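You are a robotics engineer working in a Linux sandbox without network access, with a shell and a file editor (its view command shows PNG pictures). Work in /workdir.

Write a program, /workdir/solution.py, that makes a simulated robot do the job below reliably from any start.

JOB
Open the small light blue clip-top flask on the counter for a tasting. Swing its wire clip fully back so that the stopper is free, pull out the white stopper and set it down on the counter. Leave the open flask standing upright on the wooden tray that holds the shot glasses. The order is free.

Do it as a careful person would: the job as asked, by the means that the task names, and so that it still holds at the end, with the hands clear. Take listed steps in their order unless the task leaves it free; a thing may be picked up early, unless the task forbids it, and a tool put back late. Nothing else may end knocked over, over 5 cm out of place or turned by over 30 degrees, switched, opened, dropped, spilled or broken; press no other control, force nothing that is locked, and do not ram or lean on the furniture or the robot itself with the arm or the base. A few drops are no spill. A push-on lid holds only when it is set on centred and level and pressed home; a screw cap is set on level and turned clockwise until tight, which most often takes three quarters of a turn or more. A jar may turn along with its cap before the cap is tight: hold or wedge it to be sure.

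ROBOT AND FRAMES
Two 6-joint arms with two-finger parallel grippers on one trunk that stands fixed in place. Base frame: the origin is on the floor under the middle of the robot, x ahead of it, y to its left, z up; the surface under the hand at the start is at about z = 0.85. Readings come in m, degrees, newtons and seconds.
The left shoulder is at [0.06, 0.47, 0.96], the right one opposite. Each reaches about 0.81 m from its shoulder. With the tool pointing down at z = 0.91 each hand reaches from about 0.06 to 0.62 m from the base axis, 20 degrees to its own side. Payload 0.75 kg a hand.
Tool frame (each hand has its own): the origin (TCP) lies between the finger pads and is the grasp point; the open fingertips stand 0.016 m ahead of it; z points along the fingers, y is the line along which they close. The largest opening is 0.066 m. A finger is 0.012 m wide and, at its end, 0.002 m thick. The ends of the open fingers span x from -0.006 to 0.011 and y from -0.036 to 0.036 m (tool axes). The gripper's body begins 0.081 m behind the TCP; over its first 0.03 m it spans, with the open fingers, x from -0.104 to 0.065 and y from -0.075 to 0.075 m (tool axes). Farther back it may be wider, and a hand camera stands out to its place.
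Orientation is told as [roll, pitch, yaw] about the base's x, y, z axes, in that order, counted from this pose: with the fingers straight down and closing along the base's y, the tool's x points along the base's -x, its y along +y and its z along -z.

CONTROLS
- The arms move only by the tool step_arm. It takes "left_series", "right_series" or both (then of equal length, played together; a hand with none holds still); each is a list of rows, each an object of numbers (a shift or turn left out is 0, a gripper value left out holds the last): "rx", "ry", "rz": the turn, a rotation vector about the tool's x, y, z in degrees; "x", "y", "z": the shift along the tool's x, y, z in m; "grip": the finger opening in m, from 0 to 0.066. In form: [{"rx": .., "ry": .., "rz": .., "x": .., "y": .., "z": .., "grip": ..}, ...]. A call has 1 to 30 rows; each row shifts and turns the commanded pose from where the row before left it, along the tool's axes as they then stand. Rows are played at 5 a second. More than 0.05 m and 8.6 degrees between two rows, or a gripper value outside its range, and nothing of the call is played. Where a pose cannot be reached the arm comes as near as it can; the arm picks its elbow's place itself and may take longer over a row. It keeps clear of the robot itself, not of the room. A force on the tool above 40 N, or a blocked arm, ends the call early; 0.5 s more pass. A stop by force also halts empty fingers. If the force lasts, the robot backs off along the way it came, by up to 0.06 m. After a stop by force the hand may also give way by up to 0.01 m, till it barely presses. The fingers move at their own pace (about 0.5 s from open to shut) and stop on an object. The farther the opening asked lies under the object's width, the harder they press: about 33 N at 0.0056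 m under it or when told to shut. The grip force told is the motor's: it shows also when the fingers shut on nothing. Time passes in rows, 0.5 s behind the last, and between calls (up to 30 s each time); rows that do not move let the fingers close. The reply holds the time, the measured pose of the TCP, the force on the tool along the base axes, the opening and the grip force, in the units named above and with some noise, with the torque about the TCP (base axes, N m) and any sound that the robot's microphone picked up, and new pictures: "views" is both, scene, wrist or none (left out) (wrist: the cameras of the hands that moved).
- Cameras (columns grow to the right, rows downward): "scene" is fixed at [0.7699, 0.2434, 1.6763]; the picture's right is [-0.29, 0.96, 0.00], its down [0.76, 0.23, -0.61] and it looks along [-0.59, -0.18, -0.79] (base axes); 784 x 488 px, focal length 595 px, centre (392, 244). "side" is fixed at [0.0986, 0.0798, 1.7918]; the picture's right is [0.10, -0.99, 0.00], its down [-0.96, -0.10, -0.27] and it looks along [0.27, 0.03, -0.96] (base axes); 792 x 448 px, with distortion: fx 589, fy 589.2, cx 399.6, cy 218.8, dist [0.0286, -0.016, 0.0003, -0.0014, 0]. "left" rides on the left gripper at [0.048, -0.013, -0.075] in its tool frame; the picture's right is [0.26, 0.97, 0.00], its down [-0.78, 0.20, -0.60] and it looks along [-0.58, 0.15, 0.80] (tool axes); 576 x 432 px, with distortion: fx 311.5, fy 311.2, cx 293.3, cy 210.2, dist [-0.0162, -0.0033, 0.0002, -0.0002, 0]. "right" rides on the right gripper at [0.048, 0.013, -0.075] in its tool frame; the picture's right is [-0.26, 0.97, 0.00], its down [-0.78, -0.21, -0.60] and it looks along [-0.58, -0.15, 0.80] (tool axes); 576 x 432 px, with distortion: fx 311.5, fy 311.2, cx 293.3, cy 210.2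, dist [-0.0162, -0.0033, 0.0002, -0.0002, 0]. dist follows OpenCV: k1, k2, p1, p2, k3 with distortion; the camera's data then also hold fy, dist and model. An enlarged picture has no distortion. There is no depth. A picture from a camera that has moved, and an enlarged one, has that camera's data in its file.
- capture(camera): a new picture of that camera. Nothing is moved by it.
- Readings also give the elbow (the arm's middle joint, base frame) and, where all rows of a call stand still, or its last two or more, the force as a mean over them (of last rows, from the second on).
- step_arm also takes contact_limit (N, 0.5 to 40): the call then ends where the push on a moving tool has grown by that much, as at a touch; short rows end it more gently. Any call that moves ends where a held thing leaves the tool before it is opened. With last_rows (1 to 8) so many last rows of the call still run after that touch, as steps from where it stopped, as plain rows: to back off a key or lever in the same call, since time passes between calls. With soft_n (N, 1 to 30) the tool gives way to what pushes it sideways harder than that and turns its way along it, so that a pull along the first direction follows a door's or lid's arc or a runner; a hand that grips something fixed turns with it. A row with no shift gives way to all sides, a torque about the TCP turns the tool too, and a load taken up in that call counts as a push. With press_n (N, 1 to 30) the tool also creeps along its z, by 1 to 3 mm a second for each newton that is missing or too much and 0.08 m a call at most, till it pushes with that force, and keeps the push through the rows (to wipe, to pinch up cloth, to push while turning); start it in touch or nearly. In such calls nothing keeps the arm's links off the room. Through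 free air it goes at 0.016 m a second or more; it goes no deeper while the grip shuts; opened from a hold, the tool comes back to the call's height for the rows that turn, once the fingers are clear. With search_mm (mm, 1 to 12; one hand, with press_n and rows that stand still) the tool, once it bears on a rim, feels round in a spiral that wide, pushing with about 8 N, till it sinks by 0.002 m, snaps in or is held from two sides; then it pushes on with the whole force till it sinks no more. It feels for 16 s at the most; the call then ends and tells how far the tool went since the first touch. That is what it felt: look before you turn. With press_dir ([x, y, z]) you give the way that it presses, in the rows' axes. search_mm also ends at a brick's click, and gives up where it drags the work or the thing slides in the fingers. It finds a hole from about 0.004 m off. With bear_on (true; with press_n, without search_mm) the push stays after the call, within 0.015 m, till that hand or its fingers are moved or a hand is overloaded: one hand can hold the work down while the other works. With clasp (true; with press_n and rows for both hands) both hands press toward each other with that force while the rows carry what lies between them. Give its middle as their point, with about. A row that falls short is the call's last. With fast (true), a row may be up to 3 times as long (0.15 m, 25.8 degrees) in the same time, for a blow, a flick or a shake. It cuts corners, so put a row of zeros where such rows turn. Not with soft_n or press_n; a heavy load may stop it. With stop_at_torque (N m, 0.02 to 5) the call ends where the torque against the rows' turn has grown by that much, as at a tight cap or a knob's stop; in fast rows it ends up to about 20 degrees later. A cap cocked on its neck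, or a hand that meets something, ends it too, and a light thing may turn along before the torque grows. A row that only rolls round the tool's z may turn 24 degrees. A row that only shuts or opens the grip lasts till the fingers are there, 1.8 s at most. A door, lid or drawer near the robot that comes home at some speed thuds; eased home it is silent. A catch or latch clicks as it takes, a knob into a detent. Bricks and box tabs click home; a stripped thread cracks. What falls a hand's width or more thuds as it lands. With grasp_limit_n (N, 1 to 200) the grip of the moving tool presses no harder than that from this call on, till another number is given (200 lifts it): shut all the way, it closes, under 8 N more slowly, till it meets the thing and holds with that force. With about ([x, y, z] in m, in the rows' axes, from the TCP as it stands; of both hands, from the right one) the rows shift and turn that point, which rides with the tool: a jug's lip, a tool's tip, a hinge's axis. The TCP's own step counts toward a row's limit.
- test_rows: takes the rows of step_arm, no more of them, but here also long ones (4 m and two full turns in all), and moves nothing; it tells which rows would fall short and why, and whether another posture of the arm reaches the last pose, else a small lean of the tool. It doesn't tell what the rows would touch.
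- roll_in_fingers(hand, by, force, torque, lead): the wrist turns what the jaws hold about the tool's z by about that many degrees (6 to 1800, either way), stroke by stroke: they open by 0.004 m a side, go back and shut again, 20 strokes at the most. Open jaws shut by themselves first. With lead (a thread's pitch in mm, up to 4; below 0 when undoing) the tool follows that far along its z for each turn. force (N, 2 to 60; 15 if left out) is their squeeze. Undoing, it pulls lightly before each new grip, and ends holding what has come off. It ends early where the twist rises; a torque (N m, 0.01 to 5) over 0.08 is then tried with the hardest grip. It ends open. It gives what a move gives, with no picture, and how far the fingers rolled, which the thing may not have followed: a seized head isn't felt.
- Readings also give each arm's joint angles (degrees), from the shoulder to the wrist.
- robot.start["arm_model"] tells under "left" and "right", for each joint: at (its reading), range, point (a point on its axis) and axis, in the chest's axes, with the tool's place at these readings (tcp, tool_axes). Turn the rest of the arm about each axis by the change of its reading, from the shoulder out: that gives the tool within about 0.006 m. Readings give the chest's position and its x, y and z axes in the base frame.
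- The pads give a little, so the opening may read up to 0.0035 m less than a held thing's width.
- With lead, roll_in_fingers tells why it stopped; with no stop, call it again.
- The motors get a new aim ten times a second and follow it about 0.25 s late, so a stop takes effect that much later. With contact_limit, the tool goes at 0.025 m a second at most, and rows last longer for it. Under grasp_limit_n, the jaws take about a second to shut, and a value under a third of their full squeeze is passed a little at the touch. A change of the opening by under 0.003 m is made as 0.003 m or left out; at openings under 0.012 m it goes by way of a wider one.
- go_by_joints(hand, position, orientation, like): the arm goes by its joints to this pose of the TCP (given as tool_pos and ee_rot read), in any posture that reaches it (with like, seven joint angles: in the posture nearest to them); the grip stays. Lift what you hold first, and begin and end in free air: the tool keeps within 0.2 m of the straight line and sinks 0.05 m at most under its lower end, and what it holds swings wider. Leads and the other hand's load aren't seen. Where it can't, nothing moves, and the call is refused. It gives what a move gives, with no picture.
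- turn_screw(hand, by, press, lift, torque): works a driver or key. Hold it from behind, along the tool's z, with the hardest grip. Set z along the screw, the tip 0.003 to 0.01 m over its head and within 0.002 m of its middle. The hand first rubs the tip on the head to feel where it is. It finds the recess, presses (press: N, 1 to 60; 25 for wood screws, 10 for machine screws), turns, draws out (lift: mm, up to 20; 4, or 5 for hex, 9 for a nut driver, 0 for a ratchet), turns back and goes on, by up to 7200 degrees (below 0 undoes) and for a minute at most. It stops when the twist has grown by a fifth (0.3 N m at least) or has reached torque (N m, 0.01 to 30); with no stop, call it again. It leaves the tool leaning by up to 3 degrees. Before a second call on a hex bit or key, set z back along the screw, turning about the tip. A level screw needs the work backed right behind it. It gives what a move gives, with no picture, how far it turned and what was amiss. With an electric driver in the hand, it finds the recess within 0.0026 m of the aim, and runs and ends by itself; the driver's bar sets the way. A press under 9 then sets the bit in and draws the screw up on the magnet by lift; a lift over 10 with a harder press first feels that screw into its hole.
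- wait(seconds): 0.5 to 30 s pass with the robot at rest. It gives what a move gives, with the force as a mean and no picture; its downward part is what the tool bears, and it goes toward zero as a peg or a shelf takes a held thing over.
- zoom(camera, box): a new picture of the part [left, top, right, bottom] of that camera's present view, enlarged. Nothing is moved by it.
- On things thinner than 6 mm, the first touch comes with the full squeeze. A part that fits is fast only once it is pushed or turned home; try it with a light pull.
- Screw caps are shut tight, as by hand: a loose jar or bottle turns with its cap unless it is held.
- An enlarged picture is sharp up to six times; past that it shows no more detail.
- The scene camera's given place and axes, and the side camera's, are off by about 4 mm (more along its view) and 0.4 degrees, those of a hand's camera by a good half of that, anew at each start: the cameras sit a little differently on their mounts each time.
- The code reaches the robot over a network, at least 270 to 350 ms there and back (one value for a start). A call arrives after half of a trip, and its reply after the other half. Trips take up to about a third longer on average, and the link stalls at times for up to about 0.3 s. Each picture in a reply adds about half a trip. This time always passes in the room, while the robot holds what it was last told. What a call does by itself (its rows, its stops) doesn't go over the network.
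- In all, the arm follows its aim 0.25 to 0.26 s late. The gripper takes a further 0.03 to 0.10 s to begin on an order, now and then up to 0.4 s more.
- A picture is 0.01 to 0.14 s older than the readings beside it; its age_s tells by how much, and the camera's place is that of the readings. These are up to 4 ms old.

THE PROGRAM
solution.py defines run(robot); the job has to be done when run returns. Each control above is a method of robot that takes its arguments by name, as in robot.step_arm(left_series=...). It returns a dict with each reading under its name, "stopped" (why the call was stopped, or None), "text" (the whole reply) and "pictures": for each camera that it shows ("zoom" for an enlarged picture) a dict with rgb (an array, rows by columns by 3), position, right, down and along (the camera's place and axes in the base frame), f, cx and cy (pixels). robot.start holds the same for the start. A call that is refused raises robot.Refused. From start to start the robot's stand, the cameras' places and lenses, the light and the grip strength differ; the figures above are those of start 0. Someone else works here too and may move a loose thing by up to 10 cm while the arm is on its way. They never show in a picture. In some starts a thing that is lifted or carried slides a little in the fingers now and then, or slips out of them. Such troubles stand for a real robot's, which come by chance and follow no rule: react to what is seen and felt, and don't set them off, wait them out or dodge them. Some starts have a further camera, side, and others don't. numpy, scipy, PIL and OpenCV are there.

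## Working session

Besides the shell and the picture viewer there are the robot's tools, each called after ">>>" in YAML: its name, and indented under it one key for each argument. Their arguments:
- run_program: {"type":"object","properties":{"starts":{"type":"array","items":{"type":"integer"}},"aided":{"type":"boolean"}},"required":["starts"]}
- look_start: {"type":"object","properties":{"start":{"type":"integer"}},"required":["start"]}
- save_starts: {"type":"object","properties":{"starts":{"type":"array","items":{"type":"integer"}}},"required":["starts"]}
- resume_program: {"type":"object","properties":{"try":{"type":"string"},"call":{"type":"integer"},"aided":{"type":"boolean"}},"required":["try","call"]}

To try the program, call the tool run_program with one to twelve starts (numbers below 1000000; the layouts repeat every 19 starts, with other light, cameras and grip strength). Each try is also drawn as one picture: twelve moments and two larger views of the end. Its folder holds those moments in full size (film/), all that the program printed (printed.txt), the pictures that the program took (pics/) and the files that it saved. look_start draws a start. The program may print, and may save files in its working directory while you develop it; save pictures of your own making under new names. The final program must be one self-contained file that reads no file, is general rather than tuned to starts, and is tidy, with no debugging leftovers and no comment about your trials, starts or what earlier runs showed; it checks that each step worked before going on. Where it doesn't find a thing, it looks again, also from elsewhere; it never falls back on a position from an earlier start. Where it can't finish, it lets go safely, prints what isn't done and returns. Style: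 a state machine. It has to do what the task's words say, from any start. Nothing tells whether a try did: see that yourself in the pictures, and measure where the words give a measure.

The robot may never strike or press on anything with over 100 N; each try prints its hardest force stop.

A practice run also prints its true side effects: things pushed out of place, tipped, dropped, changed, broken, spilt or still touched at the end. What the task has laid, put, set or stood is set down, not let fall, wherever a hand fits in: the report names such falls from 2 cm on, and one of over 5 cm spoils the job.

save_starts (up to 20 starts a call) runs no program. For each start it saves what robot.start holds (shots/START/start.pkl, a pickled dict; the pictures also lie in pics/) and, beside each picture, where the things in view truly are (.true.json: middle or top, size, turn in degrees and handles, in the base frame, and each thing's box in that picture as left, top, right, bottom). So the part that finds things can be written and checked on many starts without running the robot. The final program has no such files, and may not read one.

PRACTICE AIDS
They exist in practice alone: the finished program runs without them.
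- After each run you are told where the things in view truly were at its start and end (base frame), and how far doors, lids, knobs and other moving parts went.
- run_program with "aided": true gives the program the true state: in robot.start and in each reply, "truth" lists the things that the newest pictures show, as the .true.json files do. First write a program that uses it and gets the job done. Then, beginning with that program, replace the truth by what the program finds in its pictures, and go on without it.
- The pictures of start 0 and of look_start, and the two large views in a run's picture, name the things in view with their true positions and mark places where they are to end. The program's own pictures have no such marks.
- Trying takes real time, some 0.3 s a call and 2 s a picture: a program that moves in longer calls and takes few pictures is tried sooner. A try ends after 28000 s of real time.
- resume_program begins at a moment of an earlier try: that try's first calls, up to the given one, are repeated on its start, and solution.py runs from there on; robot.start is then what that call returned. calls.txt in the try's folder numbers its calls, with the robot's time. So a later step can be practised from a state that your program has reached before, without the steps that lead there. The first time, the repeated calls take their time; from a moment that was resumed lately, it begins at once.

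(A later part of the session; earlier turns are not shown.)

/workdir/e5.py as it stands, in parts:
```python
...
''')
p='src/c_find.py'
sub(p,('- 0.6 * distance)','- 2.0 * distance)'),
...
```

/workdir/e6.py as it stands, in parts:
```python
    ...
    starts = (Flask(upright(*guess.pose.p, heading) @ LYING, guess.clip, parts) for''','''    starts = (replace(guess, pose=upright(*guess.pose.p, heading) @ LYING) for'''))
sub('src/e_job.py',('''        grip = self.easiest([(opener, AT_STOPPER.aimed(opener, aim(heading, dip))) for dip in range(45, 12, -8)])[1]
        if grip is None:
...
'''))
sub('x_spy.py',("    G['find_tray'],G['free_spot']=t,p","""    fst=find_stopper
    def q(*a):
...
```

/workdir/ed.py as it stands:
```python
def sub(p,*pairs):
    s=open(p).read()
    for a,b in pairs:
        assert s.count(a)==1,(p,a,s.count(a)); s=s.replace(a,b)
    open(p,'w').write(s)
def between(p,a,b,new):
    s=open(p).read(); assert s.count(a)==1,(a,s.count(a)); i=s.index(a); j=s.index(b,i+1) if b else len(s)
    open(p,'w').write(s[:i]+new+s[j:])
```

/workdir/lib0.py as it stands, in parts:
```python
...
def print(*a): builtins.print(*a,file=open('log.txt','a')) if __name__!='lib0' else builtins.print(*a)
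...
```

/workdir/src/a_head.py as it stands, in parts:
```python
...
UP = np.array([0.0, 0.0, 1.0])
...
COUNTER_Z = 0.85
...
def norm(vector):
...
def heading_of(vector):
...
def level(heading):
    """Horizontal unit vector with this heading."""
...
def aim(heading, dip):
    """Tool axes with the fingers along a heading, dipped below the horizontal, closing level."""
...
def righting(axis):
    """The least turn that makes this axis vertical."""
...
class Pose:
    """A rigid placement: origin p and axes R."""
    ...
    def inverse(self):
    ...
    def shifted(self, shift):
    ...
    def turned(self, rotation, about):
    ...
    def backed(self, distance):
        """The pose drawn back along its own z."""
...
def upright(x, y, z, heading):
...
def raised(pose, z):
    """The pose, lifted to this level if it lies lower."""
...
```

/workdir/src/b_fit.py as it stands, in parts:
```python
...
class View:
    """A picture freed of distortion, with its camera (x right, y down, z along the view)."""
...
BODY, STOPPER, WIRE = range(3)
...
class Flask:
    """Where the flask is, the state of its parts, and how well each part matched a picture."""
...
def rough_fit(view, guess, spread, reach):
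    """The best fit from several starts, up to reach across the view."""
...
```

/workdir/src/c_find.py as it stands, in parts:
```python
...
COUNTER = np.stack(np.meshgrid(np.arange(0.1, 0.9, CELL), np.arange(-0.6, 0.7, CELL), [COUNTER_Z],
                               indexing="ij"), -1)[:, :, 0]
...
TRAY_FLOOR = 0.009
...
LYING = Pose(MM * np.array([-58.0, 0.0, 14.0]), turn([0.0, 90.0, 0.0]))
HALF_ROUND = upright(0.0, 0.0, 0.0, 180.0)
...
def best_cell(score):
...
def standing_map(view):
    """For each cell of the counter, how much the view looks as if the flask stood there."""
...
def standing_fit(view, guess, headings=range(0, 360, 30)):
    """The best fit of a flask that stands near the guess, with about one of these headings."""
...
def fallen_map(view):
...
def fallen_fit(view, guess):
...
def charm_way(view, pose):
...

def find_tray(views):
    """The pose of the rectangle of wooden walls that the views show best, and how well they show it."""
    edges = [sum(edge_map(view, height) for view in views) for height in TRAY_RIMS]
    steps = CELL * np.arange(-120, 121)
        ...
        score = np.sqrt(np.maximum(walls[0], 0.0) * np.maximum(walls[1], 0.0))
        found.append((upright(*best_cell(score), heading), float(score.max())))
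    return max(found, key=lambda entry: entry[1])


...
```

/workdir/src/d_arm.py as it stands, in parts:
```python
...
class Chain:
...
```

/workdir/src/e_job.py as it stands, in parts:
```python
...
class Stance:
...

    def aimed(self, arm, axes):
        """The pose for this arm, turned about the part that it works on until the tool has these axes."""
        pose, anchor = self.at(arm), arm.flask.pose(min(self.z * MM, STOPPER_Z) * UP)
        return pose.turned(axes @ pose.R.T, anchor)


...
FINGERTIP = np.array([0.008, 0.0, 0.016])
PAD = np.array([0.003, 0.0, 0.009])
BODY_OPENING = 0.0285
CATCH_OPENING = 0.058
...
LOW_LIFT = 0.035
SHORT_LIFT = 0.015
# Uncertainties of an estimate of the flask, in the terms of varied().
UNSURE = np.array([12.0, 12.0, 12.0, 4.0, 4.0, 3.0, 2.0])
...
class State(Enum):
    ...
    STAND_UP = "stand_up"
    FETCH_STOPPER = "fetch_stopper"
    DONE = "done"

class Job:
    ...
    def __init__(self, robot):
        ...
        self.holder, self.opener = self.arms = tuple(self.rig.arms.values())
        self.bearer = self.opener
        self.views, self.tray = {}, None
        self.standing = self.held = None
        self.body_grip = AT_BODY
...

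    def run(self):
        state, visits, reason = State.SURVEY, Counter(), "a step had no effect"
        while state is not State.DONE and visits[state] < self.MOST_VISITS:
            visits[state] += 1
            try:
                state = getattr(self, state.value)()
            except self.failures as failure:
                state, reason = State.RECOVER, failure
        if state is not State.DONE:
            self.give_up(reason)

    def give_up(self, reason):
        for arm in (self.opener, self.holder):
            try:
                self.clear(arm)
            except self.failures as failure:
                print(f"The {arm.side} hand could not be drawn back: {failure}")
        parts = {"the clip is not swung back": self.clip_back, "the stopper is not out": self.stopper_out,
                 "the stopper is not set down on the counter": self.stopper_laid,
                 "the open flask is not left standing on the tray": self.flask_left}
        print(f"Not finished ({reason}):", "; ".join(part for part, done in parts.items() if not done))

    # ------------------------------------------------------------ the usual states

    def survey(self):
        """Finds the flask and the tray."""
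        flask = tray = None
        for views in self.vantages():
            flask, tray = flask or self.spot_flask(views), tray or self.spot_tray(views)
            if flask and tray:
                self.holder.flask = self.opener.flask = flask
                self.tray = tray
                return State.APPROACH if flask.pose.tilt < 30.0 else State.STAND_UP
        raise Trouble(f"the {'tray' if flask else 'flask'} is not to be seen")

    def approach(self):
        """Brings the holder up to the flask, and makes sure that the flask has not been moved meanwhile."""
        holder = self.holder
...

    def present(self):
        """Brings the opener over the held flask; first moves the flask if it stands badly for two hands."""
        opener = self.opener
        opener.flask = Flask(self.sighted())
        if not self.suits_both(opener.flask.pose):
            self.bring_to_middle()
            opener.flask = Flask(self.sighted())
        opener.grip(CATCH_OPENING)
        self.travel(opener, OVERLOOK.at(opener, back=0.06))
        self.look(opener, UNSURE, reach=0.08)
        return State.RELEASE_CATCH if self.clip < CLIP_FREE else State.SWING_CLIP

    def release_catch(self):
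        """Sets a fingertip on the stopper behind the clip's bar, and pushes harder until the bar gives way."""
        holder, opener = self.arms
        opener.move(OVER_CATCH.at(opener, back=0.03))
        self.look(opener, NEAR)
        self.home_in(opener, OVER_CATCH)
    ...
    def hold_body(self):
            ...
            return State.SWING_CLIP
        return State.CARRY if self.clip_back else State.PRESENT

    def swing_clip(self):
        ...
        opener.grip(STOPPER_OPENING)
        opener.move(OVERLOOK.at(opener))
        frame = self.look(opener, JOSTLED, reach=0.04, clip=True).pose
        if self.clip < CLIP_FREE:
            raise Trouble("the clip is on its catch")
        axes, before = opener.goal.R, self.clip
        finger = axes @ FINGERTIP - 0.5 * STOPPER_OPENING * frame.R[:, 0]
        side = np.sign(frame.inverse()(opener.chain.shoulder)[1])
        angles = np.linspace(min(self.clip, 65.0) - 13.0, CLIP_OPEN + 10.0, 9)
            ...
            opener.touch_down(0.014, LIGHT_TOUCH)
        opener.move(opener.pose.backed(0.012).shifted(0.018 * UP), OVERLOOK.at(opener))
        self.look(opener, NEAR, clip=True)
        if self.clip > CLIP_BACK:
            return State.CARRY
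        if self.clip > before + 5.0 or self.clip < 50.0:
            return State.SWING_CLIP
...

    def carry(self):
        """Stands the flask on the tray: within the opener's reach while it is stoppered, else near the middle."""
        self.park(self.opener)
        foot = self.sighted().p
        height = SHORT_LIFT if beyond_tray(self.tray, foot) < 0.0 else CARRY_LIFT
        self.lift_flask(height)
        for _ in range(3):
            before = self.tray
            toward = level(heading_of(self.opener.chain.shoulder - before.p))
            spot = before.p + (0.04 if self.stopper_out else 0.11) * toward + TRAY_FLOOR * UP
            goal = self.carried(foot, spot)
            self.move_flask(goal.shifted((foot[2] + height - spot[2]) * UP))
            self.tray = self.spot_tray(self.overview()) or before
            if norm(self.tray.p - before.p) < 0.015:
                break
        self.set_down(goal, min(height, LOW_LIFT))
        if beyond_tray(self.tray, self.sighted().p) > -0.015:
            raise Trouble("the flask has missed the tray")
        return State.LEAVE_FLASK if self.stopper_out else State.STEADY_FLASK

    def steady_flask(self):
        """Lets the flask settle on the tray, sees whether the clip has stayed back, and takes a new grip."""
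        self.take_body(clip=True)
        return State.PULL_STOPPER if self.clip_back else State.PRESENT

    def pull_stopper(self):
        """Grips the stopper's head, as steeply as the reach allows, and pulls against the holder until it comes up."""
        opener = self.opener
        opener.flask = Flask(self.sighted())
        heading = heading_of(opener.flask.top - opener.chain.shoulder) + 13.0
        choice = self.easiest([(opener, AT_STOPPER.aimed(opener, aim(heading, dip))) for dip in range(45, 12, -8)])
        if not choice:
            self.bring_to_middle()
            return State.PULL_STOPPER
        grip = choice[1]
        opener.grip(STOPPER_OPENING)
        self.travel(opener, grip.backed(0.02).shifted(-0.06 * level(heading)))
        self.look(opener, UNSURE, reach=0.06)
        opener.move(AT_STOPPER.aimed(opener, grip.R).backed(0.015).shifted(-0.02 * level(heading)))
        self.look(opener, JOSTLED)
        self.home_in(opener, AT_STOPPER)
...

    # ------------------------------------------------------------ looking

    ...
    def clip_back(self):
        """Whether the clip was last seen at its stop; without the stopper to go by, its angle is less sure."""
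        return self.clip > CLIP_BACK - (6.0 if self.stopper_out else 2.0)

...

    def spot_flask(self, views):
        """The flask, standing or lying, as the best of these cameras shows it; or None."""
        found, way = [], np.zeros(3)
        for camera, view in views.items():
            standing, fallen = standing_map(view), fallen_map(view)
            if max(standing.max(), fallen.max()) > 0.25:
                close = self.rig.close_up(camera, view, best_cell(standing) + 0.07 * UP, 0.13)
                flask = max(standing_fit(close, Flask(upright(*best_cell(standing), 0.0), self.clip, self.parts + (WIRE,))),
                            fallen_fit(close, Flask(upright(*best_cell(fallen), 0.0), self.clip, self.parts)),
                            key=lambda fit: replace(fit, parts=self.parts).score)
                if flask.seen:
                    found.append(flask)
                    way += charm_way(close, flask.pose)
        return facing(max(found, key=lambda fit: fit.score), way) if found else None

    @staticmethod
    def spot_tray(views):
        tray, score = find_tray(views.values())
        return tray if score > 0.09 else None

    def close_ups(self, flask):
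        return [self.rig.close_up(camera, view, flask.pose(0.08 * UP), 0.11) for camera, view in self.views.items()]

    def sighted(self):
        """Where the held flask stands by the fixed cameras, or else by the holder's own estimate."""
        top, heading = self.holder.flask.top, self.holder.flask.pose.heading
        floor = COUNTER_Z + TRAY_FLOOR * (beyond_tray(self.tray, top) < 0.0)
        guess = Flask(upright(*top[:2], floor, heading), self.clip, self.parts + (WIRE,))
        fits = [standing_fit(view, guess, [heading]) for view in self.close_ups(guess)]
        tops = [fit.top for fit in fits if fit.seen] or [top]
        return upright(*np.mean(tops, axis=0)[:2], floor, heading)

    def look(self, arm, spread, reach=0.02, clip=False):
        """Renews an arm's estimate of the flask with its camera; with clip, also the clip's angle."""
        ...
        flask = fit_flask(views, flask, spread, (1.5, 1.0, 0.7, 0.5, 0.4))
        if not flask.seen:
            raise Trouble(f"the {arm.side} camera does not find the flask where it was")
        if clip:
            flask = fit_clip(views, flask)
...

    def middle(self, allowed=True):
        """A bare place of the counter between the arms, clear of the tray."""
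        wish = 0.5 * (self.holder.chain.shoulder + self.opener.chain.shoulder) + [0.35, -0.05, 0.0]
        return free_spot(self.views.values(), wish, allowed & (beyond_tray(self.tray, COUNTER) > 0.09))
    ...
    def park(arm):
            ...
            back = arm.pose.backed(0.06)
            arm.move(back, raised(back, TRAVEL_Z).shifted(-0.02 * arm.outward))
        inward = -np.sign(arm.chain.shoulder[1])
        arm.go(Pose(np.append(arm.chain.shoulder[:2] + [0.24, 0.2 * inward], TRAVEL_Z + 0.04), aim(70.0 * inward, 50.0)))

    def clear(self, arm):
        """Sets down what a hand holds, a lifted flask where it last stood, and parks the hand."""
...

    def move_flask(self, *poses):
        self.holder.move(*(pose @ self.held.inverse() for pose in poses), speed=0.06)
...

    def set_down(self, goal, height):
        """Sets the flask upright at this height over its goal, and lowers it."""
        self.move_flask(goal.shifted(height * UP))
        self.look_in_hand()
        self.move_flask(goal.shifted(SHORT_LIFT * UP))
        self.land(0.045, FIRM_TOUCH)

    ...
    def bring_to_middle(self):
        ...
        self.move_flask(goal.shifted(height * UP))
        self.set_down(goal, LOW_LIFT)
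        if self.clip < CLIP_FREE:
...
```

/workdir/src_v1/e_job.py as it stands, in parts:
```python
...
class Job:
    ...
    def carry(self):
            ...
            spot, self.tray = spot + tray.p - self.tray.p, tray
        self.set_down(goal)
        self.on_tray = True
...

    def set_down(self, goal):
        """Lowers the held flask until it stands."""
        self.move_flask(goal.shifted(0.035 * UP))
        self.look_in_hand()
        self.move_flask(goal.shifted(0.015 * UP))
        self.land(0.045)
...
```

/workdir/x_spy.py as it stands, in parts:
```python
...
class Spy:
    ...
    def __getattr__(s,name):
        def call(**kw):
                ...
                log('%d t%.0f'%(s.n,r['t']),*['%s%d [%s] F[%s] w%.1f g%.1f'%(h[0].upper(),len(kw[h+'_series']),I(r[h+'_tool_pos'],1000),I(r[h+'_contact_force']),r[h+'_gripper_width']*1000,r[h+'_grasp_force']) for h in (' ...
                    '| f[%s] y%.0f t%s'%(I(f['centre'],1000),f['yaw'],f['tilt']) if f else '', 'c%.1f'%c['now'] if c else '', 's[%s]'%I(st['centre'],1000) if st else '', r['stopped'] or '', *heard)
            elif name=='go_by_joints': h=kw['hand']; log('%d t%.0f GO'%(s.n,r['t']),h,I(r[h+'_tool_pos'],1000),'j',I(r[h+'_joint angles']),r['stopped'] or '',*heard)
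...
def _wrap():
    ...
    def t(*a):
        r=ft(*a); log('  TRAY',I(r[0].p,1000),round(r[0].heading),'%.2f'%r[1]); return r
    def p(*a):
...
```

```bash
cd /workdir && cp -r src src_v2 && cat > e.py <<'E'
from ed import *
P='src/e_job.py'
between(P,'    def present(self)','    def release_catch','''    def present(self):
        """Brings the opener over the held flask; first moves the flask if it stands badly for what is left to do."""
        opener = self.opener
        opener.flask = Flask(self.sighted())
        axes = OVERLOOK.at(opener).R
        if not self.suits_both(opener.flask.pose):
            axes = self.easy_axes() if self.clip > 50.0 else None
        if axes is None:
            self.bring_to_middle()
            opener.flask = Flask(self.sighted())
            axes = OVERLOOK.at(opener).R
        opener.grip(CATCH_OPENING)
        self.travel(opener, OVERLOOK.aimed(opener, axes, back=0.06))
        self.look(opener, UNSURE, reach=0.08)
        return State.RELEASE_CATCH if self.clip < CLIP_FREE else State.SWING_CLIP

''')
between(P,'    def carry(self)','    # ------------------------------------------------------------ looking','''    def carry(self):
        """Stands the flask on the tray, as near to its middle as the opener's reach allows."""
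        self.park(self.opener)
        foot = self.sighted().p
        self.lift_flask(CARRY_LIFT)
        for _ in range(3):
            before = self.tray
            toward = self.opener.chain.shoulder - before.p
            spot = before.p + np.clip(norm(toward) - PULL_REACH, 0.04, 0.11) * level(heading_of(toward))
            goal = self.carried(foot, spot)
            self.move_flask(goal.shifted(CARRY_LIFT * UP))
            self.tray = find_tray(self.overview().values(), before) or before
            if norm(self.tray.p - before.p) < 0.015:
                break
        self.set_down(goal.shifted(TRAY_FLOOR * UP))
        if beyond_tray(self.tray, self.sighted().p) > -0.015:
            raise Trouble("the flask has missed the tray")
        return State.STEADY_FLASK

    def steady_flask(self):
        """Lets the flask settle, sees whether the clip has stayed back, and takes a new grip."""
        self.take_body(clip=True)
        return self.after_clip() if self.clip_back else State.PRESENT

    def pull_stopper(self):
        """Grips the stopper's head and pulls against the holder, harder and harder, until it comes up."""
        opener = self.opener
        opener.flask = Flask(self.sighted())
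        axes = self.easy_axes()
        if axes is None:
            self.bring_to_middle()
            return State.PULL_STOPPER
        opener.grip(STOPPER_OPENING)
        self.travel(opener, AT_STOPPER.aimed(opener, axes, back=0.06).backed(0.02))
        self.look(opener, UNSURE, reach=0.06)
        opener.move(AT_STOPPER.aimed(opener, axes, back=0.02).backed(0.015))
        self.look(opener, JOSTLED)
        self.home_in(opener, AT_STOPPER)
        if not opener.grasp():
            raise Trouble("the fingers missed the stopper")
        if not self.strain([(force * UP, -0.9 * force * UP) for force in np.arange(8.0, 54.0, 3.0)], 0.012 * UP):
            raise Trouble("the stopper does not come out")
        if not opener.holding:
            raise Trouble("the fingers slid off the stopper")
        self.stopper_out = True
        return State.LAY_STOPPER

    def lay_stopper(self):
        """Sets the stopper down on a bare place of the counter, and sees whether it is there."""
        opener = self.opener
        spot = self.middle(allowed=np.linalg.norm(COUNTER - self.holder.flask.pose.p - [0.0, 0.02, 0.0], axis=2) > 0.14)
        dip = np.clip(np.degrees(np.arcsin(-opener.pose.R[2, 2])), 38.0, 45.0)
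        over = Pose(spot + 0.05 * UP, aim(1.3 * heading_of(spot - opener.chain.shoulder), dip))
        high = max(opener.pose.p[2] + 0.01, COUNTER_Z + 0.19)
        opener.move(raised(opener.pose, high), raised(over, high - 0.04), over)
        if not (opener.holding and opener.touch_down(0.06)):
            raise Trouble("the stopper has not been set down")
        opener.let_go(STOPPER_OPENING)
        self.park(opener)
        self.stopper_laid = find_stopper(self.overview().values(), spot + 0.01 * UP, 0.08) is not None
        return self.after_clip()

    def leave_flask(self):
        """Lets the flask go, and sees whether it has stayed upright with its clip back."""
        holder = self.holder
        self.park(self.opener)
        holder.let_go()
        holder.move(holder.pose.shifted(-0.04 * level(heading_of(holder.pose.R[:, 2]))), speed=0.04)
        if (self.standing.inverse() @ self.look(holder, JOSTLED, clip=True).pose).tilt > 12.0:
            raise Trouble("the flask has not stayed upright")
        if not self.clip_back:
            raise Trouble("the clip has not stayed back")
        self.park(holder)
        self.flask_left = True
        return State.DONE

    def after_clip(self):
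        """The next state while the flask is held with its clip back."""
        if beyond_tray(self.tray, self.holder.flask.pose.p) > 0.0:
            return State.CARRY
        return State.LEAVE_FLASK if self.stopper_out else State.PULL_STOPPER

    # ------------------------------------------------------------ the states after a mishap

    def recover(self):
        """Goes on with a stopper that is in hand; else clears the hands, so that all can be looked at afresh."""
        self.rig.relax(*self.arms)
        if self.stopper_out and not self.stopper_laid and self.opener.holding:
            return State.LAY_STOPPER
        self.clear(self.opener)
        self.clear(self.holder)
        return State.SURVEY

    def stand_up(self):
        """Takes the fallen flask from above, turns it upright and stands it between the arms."""
        self.holder.flask = self.opener.flask = facing(self.holder.flask, UP)
        choice = self.easiest([(arm, OVER_FALLEN.at(arm).backed(0.04)) for arm in self.arms])
        if not choice:
            return State.DRAW_NEARER
        arm = choice[0]
        held = self.pick_fallen(arm, OVER_FALLEN)
        goal = upright(*self.middle(), 180.0)
        arm.go(goal.shifted(0.1 * UP) @ held.inverse())
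        arm.move(goal.shifted(LOW_LIFT * UP) @ held.inverse())
        guess = Flask(arm.pose @ held, self.clip, self.parts)
        flask = max((rough_fit(view, guess, 2.0 * UNSURE, 0.04) for view in self.close_ups(guess)), key=lambda fit: fit.score)
        if flask.seen:
            arm.move(arm.pose.turned(righting(flask.pose.R[:, 2]), arm.pose.p))
        self.clear(arm)
        return State.SURVEY

    def draw_nearer(self):
        """Lays a fallen flask that cannot be stood up from where it lies so that the opener can do it."""
        stances = [replace(OVER_FALLEN, dip=dip) for dip in (0.0, -18.0, -33.0, -45.0)]
        choices = [(arm, stance.at(arm).backed(0.04), stance) for stance in stances for arm in self.arms]
        arm, _, stance = self.easiest(choices[:-2]) or self.easiest(choices) or (None,) * 3
        if arm is None:
            raise Trouble("the fallen flask is out of reach")
        held = self.pick_fallen(arm, stance)
        goals = [upright(*spot, heading).shifted(0.06 * UP) @ LYING @ HALF_ROUND
                 for spot in (self.middle(), self.middle(-0.07)) for heading in range(-180, 180, 30)]
        goal = max(goals, key=lambda pose: min(arm.chain.bend(pose @ held.inverse()),
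                                               self.opener.chain.bend(OVER_FALLEN.at(self.opener, flask=pose))))
        arm.go(goal.shifted(0.04 * UP) @ held.inverse())
        arm.move(goal.shifted(-0.025 * UP) @ held.inverse())
        self.clear(arm)
        return State.SURVEY

''')
between(P,'    def spot_flask','    def close_ups','''    def spot_flask(self, views):
        """The flask, standing or lying, as these cameras agree best on it; or None."""
        found = []
        for camera, view in views.items():
            standing, fallen = standing_map(view), fallen_map(view)
            if max(standing.max(), fallen.max()) > 0.25:
                close = self.rig.close_up(camera, view, best_cell(standing) + 0.07 * UP, 0.13)
                fits = (standing_fit(close, self.stood_at(best_cell(standing), 0.0)),
                        fallen_fit(close, Flask(upright(*best_cell(fallen), 0.0), self.clip, self.parts)))
                found += [(fit, charm_way(close, fit.pose)) for fit in fits if fit.seen]
        groups = [[entry for entry in found if norm(entry[0].top - fit.top) < 0.03] for fit, _ in found]
        if not groups:
            return None
        fits, ways = zip(*max(groups, key=lambda group: sum(self.credit(fit) for fit, _ in group)))
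        return facing(max(fits, key=lambda fit: fit.score), sum(ways))

    def credit(self, flask):
        """How far a fit is believed: less for each time that a hand's camera has looked there in vain."""
        return flask.score * 0.7 ** sum(norm(top - flask.top) < 0.03 for top in self.misses)

    def stood_at(self, place, heading):
        """The flask as it would stand at this place, on the counter or on the tray."""
        floor = COUNTER_Z + TRAY_FLOOR * (beyond_tray(self.tray, place) < 0.0)
        return Flask(upright(*place[:2], floor, heading), self.clip, self.parts + (WIRE,))

''')
between(P,'    def sighted','    def look(','''    def sighted(self):
        """Where the held flask stands by the fixed cameras, or else by the holder's own estimate."""
        guess = self.stood_at(self.holder.flask.top, self.holder.flask.pose.heading)
        fits = [standing_fit(view, guess, [guess.pose.heading]) for view in self.close_ups(guess)]
        tops = [fit.top for fit in fits if fit.seen] or [guess.top]
        return guess.pose.shifted((np.mean(tops, axis=0) - guess.top) * [1.0, 1.0, 0.0])

''')
between(P,'    def survey','    def approach','''    def survey(self):
        """Finds the tray and the flask."""
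        tray = None
        for views in self.vantages():
            tray = tray or find_tray(views.values(), self.tray)
            if tray:
                self.tray = tray
                self.holder.flask = flask = self.spot_flask(views)
                if flask:
                    return State.APPROACH if flask.pose.tilt < 30.0 else State.STAND_UP
        raise Trouble(f"the {'flask' if tray else 'tray'} is not to be seen")

''')
between(P,'    def run(self)','    # ------------------------------------------------------------ the usual','''    def run(self):
        state, visits, reason = State.SURVEY, Counter(), "a step had no effect"
        while state is not State.DONE and visits[state] < self.MOST_VISITS:
            visits[state] += 1
            try:
                state = getattr(self, state.value)()
            except self.failures as failure:
                state, reason = State.RECOVER, failure
        if state is not State.DONE:
            self.give_up()
        parts = {"the clip is not swung back": self.clip_back, "the stopper is not out": self.stopper_out,
                 "the stopper is not seen set down on the counter": self.stopper_laid,
                 "the open flask is not left standing on the tray": self.flask_left}
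        if not all(parts.values()):
            print(f"Not finished ({reason}):", "; ".join(part for part, done in parts.items() if not done))

    def give_up(self):
        for arm in (self.opener, self.holder):
            try:
                self.clear(arm)
            except self.failures as failure:
                print(f"The {arm.side} hand could not be drawn back: {failure}")

''')
sub(P,('''    def aimed(self, arm, axes):''','''    def aimed(self, arm, axes, back=0.0):'''),
('''        return pose.turned(axes @ pose.R.T, anchor)
''','''        return pose.turned(axes @ pose.R.T, anchor).shifted(-back * level(heading_of(axes[:, 2])))
'''),
('PAD = np.array([0.003, 0.0, 0.009])\n',''),('SHORT_LIFT = 0.015\n','PULL_REACH = 0.72\n'),
('FETCH_STOPPER = "fetch_stopper"','DRAW_NEARER = "draw_nearer"'),
('''        self.bearer = self.opener
        self.views, self.tray = {}, None
''','''        self.views, self.tray, self.misses = {}, None, []
'''),
('return State.CARRY if self.clip_back else State.PRESENT','return self.after_clip() if self.clip_back else State.PRESENT'),
('''        opener.move(OVERLOOK.at(opener))
        frame =''','''        axes = OVERLOOK.at(opener).R if self.clip < 50.0 else opener.goal.R
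        opener.move(OVERLOOK.aimed(opener, axes))
        frame ='''),
('''        axes, before = opener.goal.R, self.clip
        finger = axes @ FINGERTIP - 0.5 * STOPPER_OPENING * frame.R[:, 0]
''','''        before = self.clip
        finger = axes @ FINGERTIP - 0.5 * STOPPER_OPENING * np.sign(axes[:, 1] @ frame.R[:, 0]) * axes[:, 1]
'''),
('''shifted(0.018 * UP), OVERLOOK.at(opener))''','''shifted(0.018 * UP), OVERLOOK.aimed(opener, axes))'''),
('''        if self.clip > CLIP_BACK:
            return State.CARRY
''','''        if self.clip > CLIP_BACK:
            return self.after_clip()
'''),
('(6.0 if self.stopper_out else 2.0)','5.0 * self.stopper_out'),
('''        if not flask.seen:
            raise''','''        if not flask.seen:
            self.misses.append(arm.flask.top)
            raise'''),
('''    def middle(self, allowed=True):''','''    def middle(self, aside=0.0, allowed=True):'''),('[0.35, -0.05, 0.0]','[0.35, aside - 0.05, 0.0]'),
('''    @staticmethod
    def travel(''','''    def easy_axes(self):
        """Tool axes with which the opener reaches the flask's top, as steep as can be; None if it does not."""
        opener = self.opener
        heading = heading_of(opener.flask.top - opener.chain.shoulder) + 13.0
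        choice = self.easiest([(opener, AT_STOPPER.aimed(opener, aim(heading, dip))) for dip in range(45, 12, -8)])
        return choice[1].R if choice else None

    @staticmethod
    def travel('''),
('''            arm.move(back, raised(back, TRAVEL_Z).shifted(-0.02 * arm.outward))
''','''            try:
                arm.move(back, raised(back, TRAVEL_Z).shifted(-0.02 * arm.outward))
            except Trouble:
                arm.move(raised(arm.pose, TRAVEL_Z).shifted(-0.1 * arm.outward))
'''),
('''    def set_down(self, goal, height):
        """Sets the flask upright at this height over its goal, and lowers it."""
        self.move_flask(goal.shifted(height * UP))
        self.look_in_hand()
        self.move_flask(goal.shifted(SHORT_LIFT * UP))
''','''    def set_down(self, goal):
        self.move_flask(goal.shifted(LOW_LIFT * UP))
        self.look_in_hand()
        self.move_flask(goal.shifted(0.015 * UP))
'''),('self.set_down(goal, LOW_LIFT)','self.set_down(goal)'),
('''    def move_flask(self''','''    def pick_fallen(self, arm, stance):
        """Lifts the fallen flask by its narrow sides; gives its pose in the tool's frame."""
        arm.go(raised(stance.at(arm).backed(0.1), COUNTER_Z + 0.13))
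        self.look(arm, UNSURE, reach=0.06)
        arm.move(stance.at(arm).backed(0.045))
        self.look(arm, JOSTLED)
        if not arm.feel(*(stance.at(arm).backed(back) for back in np.linspace(0.036, 0.004, 5))):
            raise Trouble("something is in the way to the fallen flask")
        self.home_in(arm, stance)
        arm.touch_down(0.02, LIGHT_TOUCH)
        arm.move(arm.pose.shifted(0.002 * UP))
        held = arm.pose.inverse() @ arm.flask.pose
        if not arm.grasp():
            raise Trouble("the fingers missed the fallen flask")
        arm.move(arm.pose.shifted(0.1 * UP))
        return held

    def move_flask(self'''))
sub('src/c_find.py',('''def find_tray(views):
    """The pose of the rectangle of wooden walls that the views show best, and how well they show it."""
''','''def find_tray(views, last=None):
    """The pose of the rectangle of wooden walls that the views show best, in doubt near the last one; or None."""
'''),
('''        found.append((upright(*best_cell(score), heading), float(score.max())))
    return max(found, key=lambda entry: entry[1])
''','''        score *= (score > 0.09) * (1.0 + 0.4 * (np.linalg.norm(COUNTER - last.p, axis=2) < 0.008) if last else 1.0)
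        found.append((upright(*best_cell(score), heading), score.max()))
    tray, score = max(found, key=lambda entry: entry[1])
    return tray if score > 0.0 else None
'''))
sub('x_spy.py',("log('  TRAY',I(r[0].p,1000),round(r[0].heading),'%.2f'%r[1])","log('  TRAY',r and I(r.p,1000),r and round(r.heading))"),
("'s[%s]'%I(st['centre'],1000)","'s[%s] %s'%(I(st['centre'],1000),st.get('tilt'))"))
E
python3 e.py; cat > t39.py <<'E'
from util import *; globals().update(src()); import pickle
from multiprocessing import Pool
def one(d):
    import re
    L=open(d+'/log.txt').read(); m=re.search(r'f\[(\d+) (-?\d+)',L); true=np.array([round((int(m[1])+4)/10)*10+40,round(int(m[2])/10)*10+260])
    o=[]
    sc=sorted(glob.glob(d+'/pics/*_scene.png'))[:4]; sd=sorted(glob.glob(d+'/pics/*_side.png'))[:4]
    for i,f in enumerate(sc):
        vs=[View(load(f))]+[View(load(g)) for g in sd[i:i+1]]
        o.append('/'.join('%d,%d'%tuple(t.p[:2]*1000-true) if t else '-' for t in (find_tray(vs),find_tray(vs[:1]))))
    return o
if __name__=='__main__':
    R=sorted(glob.glob('runs/03[2-4]*'))
    for d,o in zip(R,Pool(2).map(one,R,1)): print(d[5:],*o)
E
python3 t39.py
```

```text
032_start30 2,-1/2,-1 4,0/2,-1 2,-1/0,-1 2,0/2,-1
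032_start31 6,0/2,2 6,0/4,4 6,0/4,2 6,0/6,2
032_start32 2,-3/2,-5 4,-5/2,-5 2,-5/2,-5 4,-3/4,-5
033_start33 2,2/2,4 4,4/4,4 2,2/6,4 4,2/6,2
033_start34 6,0/0,-1 6,-1/2,0 4,0/2,0 6,-1/2,-1
033_start35 8,-5/4,-7 8,-5/6,-7 6,-5/6,-7 4,-3/6,-5
033_start36 -1,-1/-1,10 0,-3/-1,10 0,-5/- -1,-5/-
033_start37 -1,0/-3,4 0,2/-1,4 0,0/-1,4 0,0/-1,2
033_start38 8,-1/6,-1 8,-1/6,-1 8,-1/6,-1 8,-1/6,-3
033_start39 2,-5/2,-1 4,-5/2,-1 2,-5/2,-3 4,-5/2,-1
033_start40 6,-1/6,-1 6,-1/6,-1 6,-1/10,-3 6,-1/8,-3
034_start11 10,2/10,10 10,2/10,12 10,2/36,12 10,2/32,8
034_start13 4,-1/-3,-3 6,-1/-3,-3 0,-1/-3,-1 4,-1/-3,-3
034_start18 4,-1/4,-7 4,-7/4,-7 4,-7/4,-7 4,-7/4,-7
034_start3 2,-5/4,-7 4,-5/4,-5 44,-11/44,-11 4,-5/4,-5
034_start6 0,-1/0,-5 0,-1/0,-7 0,-1/-1,-5 0,-1/0,-7
034_start9 4,0/0,4 0,4/0,4 0,4/0,4 0,4/0,4
```

```bash
cd /workdir && ls && wc -l src/*.py && cat mk.sh && cat src/a_*.py
```

```text
cl.py
dbg.py
e.py
e1.py
e10.py
e11.py
e12.py
e13.py
e2.py
e3.py
e4.py
e5.py
e6.py
e7.py
e8.py
e9.py
ed.py
lg.sh
lib0.py
mk.sh
mkres.py
mont.py
old
pics
runs
seg.sh
sh.py
shots
sm.py
solution.py
src
src_v1
src_v2
st.sh
start0
t1.py
t10.py
t11.py
t12.py
t13.py
t14.py
t15.py
t16.py
t17.py
t18.py
t19.py
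t2.py
t20.py
t21.py
t22.py
t23.py
t24.py
t25.py
t26.py
t3.py
t30.py
t31.py
t32.py
t33.py
t34.py
t35.py
t36.py
t37.py
t38.py
t39.py
t4.py
t5.py
t6.py
t7.py
t8.py
t9.py
tmp
util.py
x_drop.py
x_log.py
x_look.py
x_spy.py
x_tail.py
xa.py
  111 src/a_head.py
  310 src/b_fit.py
  167 src/c_find.py
  256 src/d_arm.py
  597 src/e_job.py
 1441 total
cat src/[a-e]_*.py dbg.py x_spy.py "$@" > solution.py
"""Opens the clip-top flask, leaves it standing on the tray and lays its stopper on the counter.

The left hand is the holder, the right hand the opener. The holder takes the flask by the neck while
the opener pushes the clip off its catch, then by the body while the opener swings the clip back.
The holder carries the flask to the tray, still stoppered so that it cannot spill, and steadies it
there while the opener pulls the stopper. The arms' readings are too far off to be shared, so each
hand keeps its own estimate of the flask and works by its own camera.
"""
from collections import Counter
from contextlib import suppress
from dataclasses import dataclass, replace
from enum import Enum

import cv2
import numpy as np
from scipy.ndimage import gaussian_filter1d
from scipy.spatial.transform import Rotation

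MM = 0.001
UP = np.array([0.0, 0.0, 1.0])
TOOL_DOWN = np.diag([-1.0, 1.0, -1.0])
COUNTER_Z = 0.85


# ---------------------------------------------------------------- geometry

def turn(vector):
    """Rotation matrix of a rotation vector given in degrees."""
    return Rotation.from_rotvec(vector, degrees=True).as_matrix()


def turn_of(matrix):
    """Rotation vector, in degrees, of a rotation matrix."""
    return Rotation.from_matrix(matrix).as_rotvec(degrees=True)


def norm(vector):
    return float(np.linalg.norm(vector))


def wrap(angle):
    return (angle + 180.0) % 360.0 - 180.0


def heading_of(vector):
    return float(np.degrees(np.arctan2(vector[1], vector[0])))


def level(heading):
    """Horizontal unit vector with this heading."""
    return np.array([np.cos(np.radians(heading)), np.sin(np.radians(heading)), 0.0])


def aim(heading, dip):
    """Tool axes with the fingers along a heading, dipped below the horizontal, closing level."""
    return turn(heading * UP) @ turn([0.0, dip - 90.0, 0.0]) @ TOOL_DOWN


def righting(axis):
    """The least turn that makes this axis vertical."""
    normal = np.cross(axis, UP)
    return turn(normal / max(norm(normal), 1e-9) * np.degrees(np.arctan2(norm(normal), axis[2])))


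@dataclass(frozen=True)
class Pose:
    """A rigid placement: origin p and axes R."""
    p: np.ndarray
    R: np.ndarray

    def __call__(self, points):
        return np.asarray(points, float) @ self.R.T + self.p

    def __matmul__(self, other):
        return Pose(self(other.p), self.R @ other.R)

    def inverse(self):
        return Pose(-self.p @ self.R, self.R.T)

    def shifted(self, shift):
        return Pose(self.p + shift, self.R)

    def turned(self, rotation, about):
        return Pose(about + rotation @ (self.p - about), rotation @ self.R)

    def backed(self, distance):
        """The pose drawn back along its own z."""
        return self.shifted(-distance * self.R[:, 2])

    def toward(self, other, share):
        return Pose(self.p + share * (other.p - self.p),
                    self.R @ turn(share * turn_of(self.R.T @ other.R)))

    @property
    def heading(self):
        return heading_of(self.R[:, 0])

    @property
    def tilt(self):
        return float(np.degrees(np.arccos(np.clip(self.R[2, 2], -1.0, 1.0))))


def upright(x, y, z, heading):
    return Pose(np.array([x, y, z], float), turn(heading * UP))


def raised(pose, z):
    """The pose, lifted to this level if it lies lower."""
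    return pose.shifted(max(z - pose.p[2], 0.0) * UP)
```

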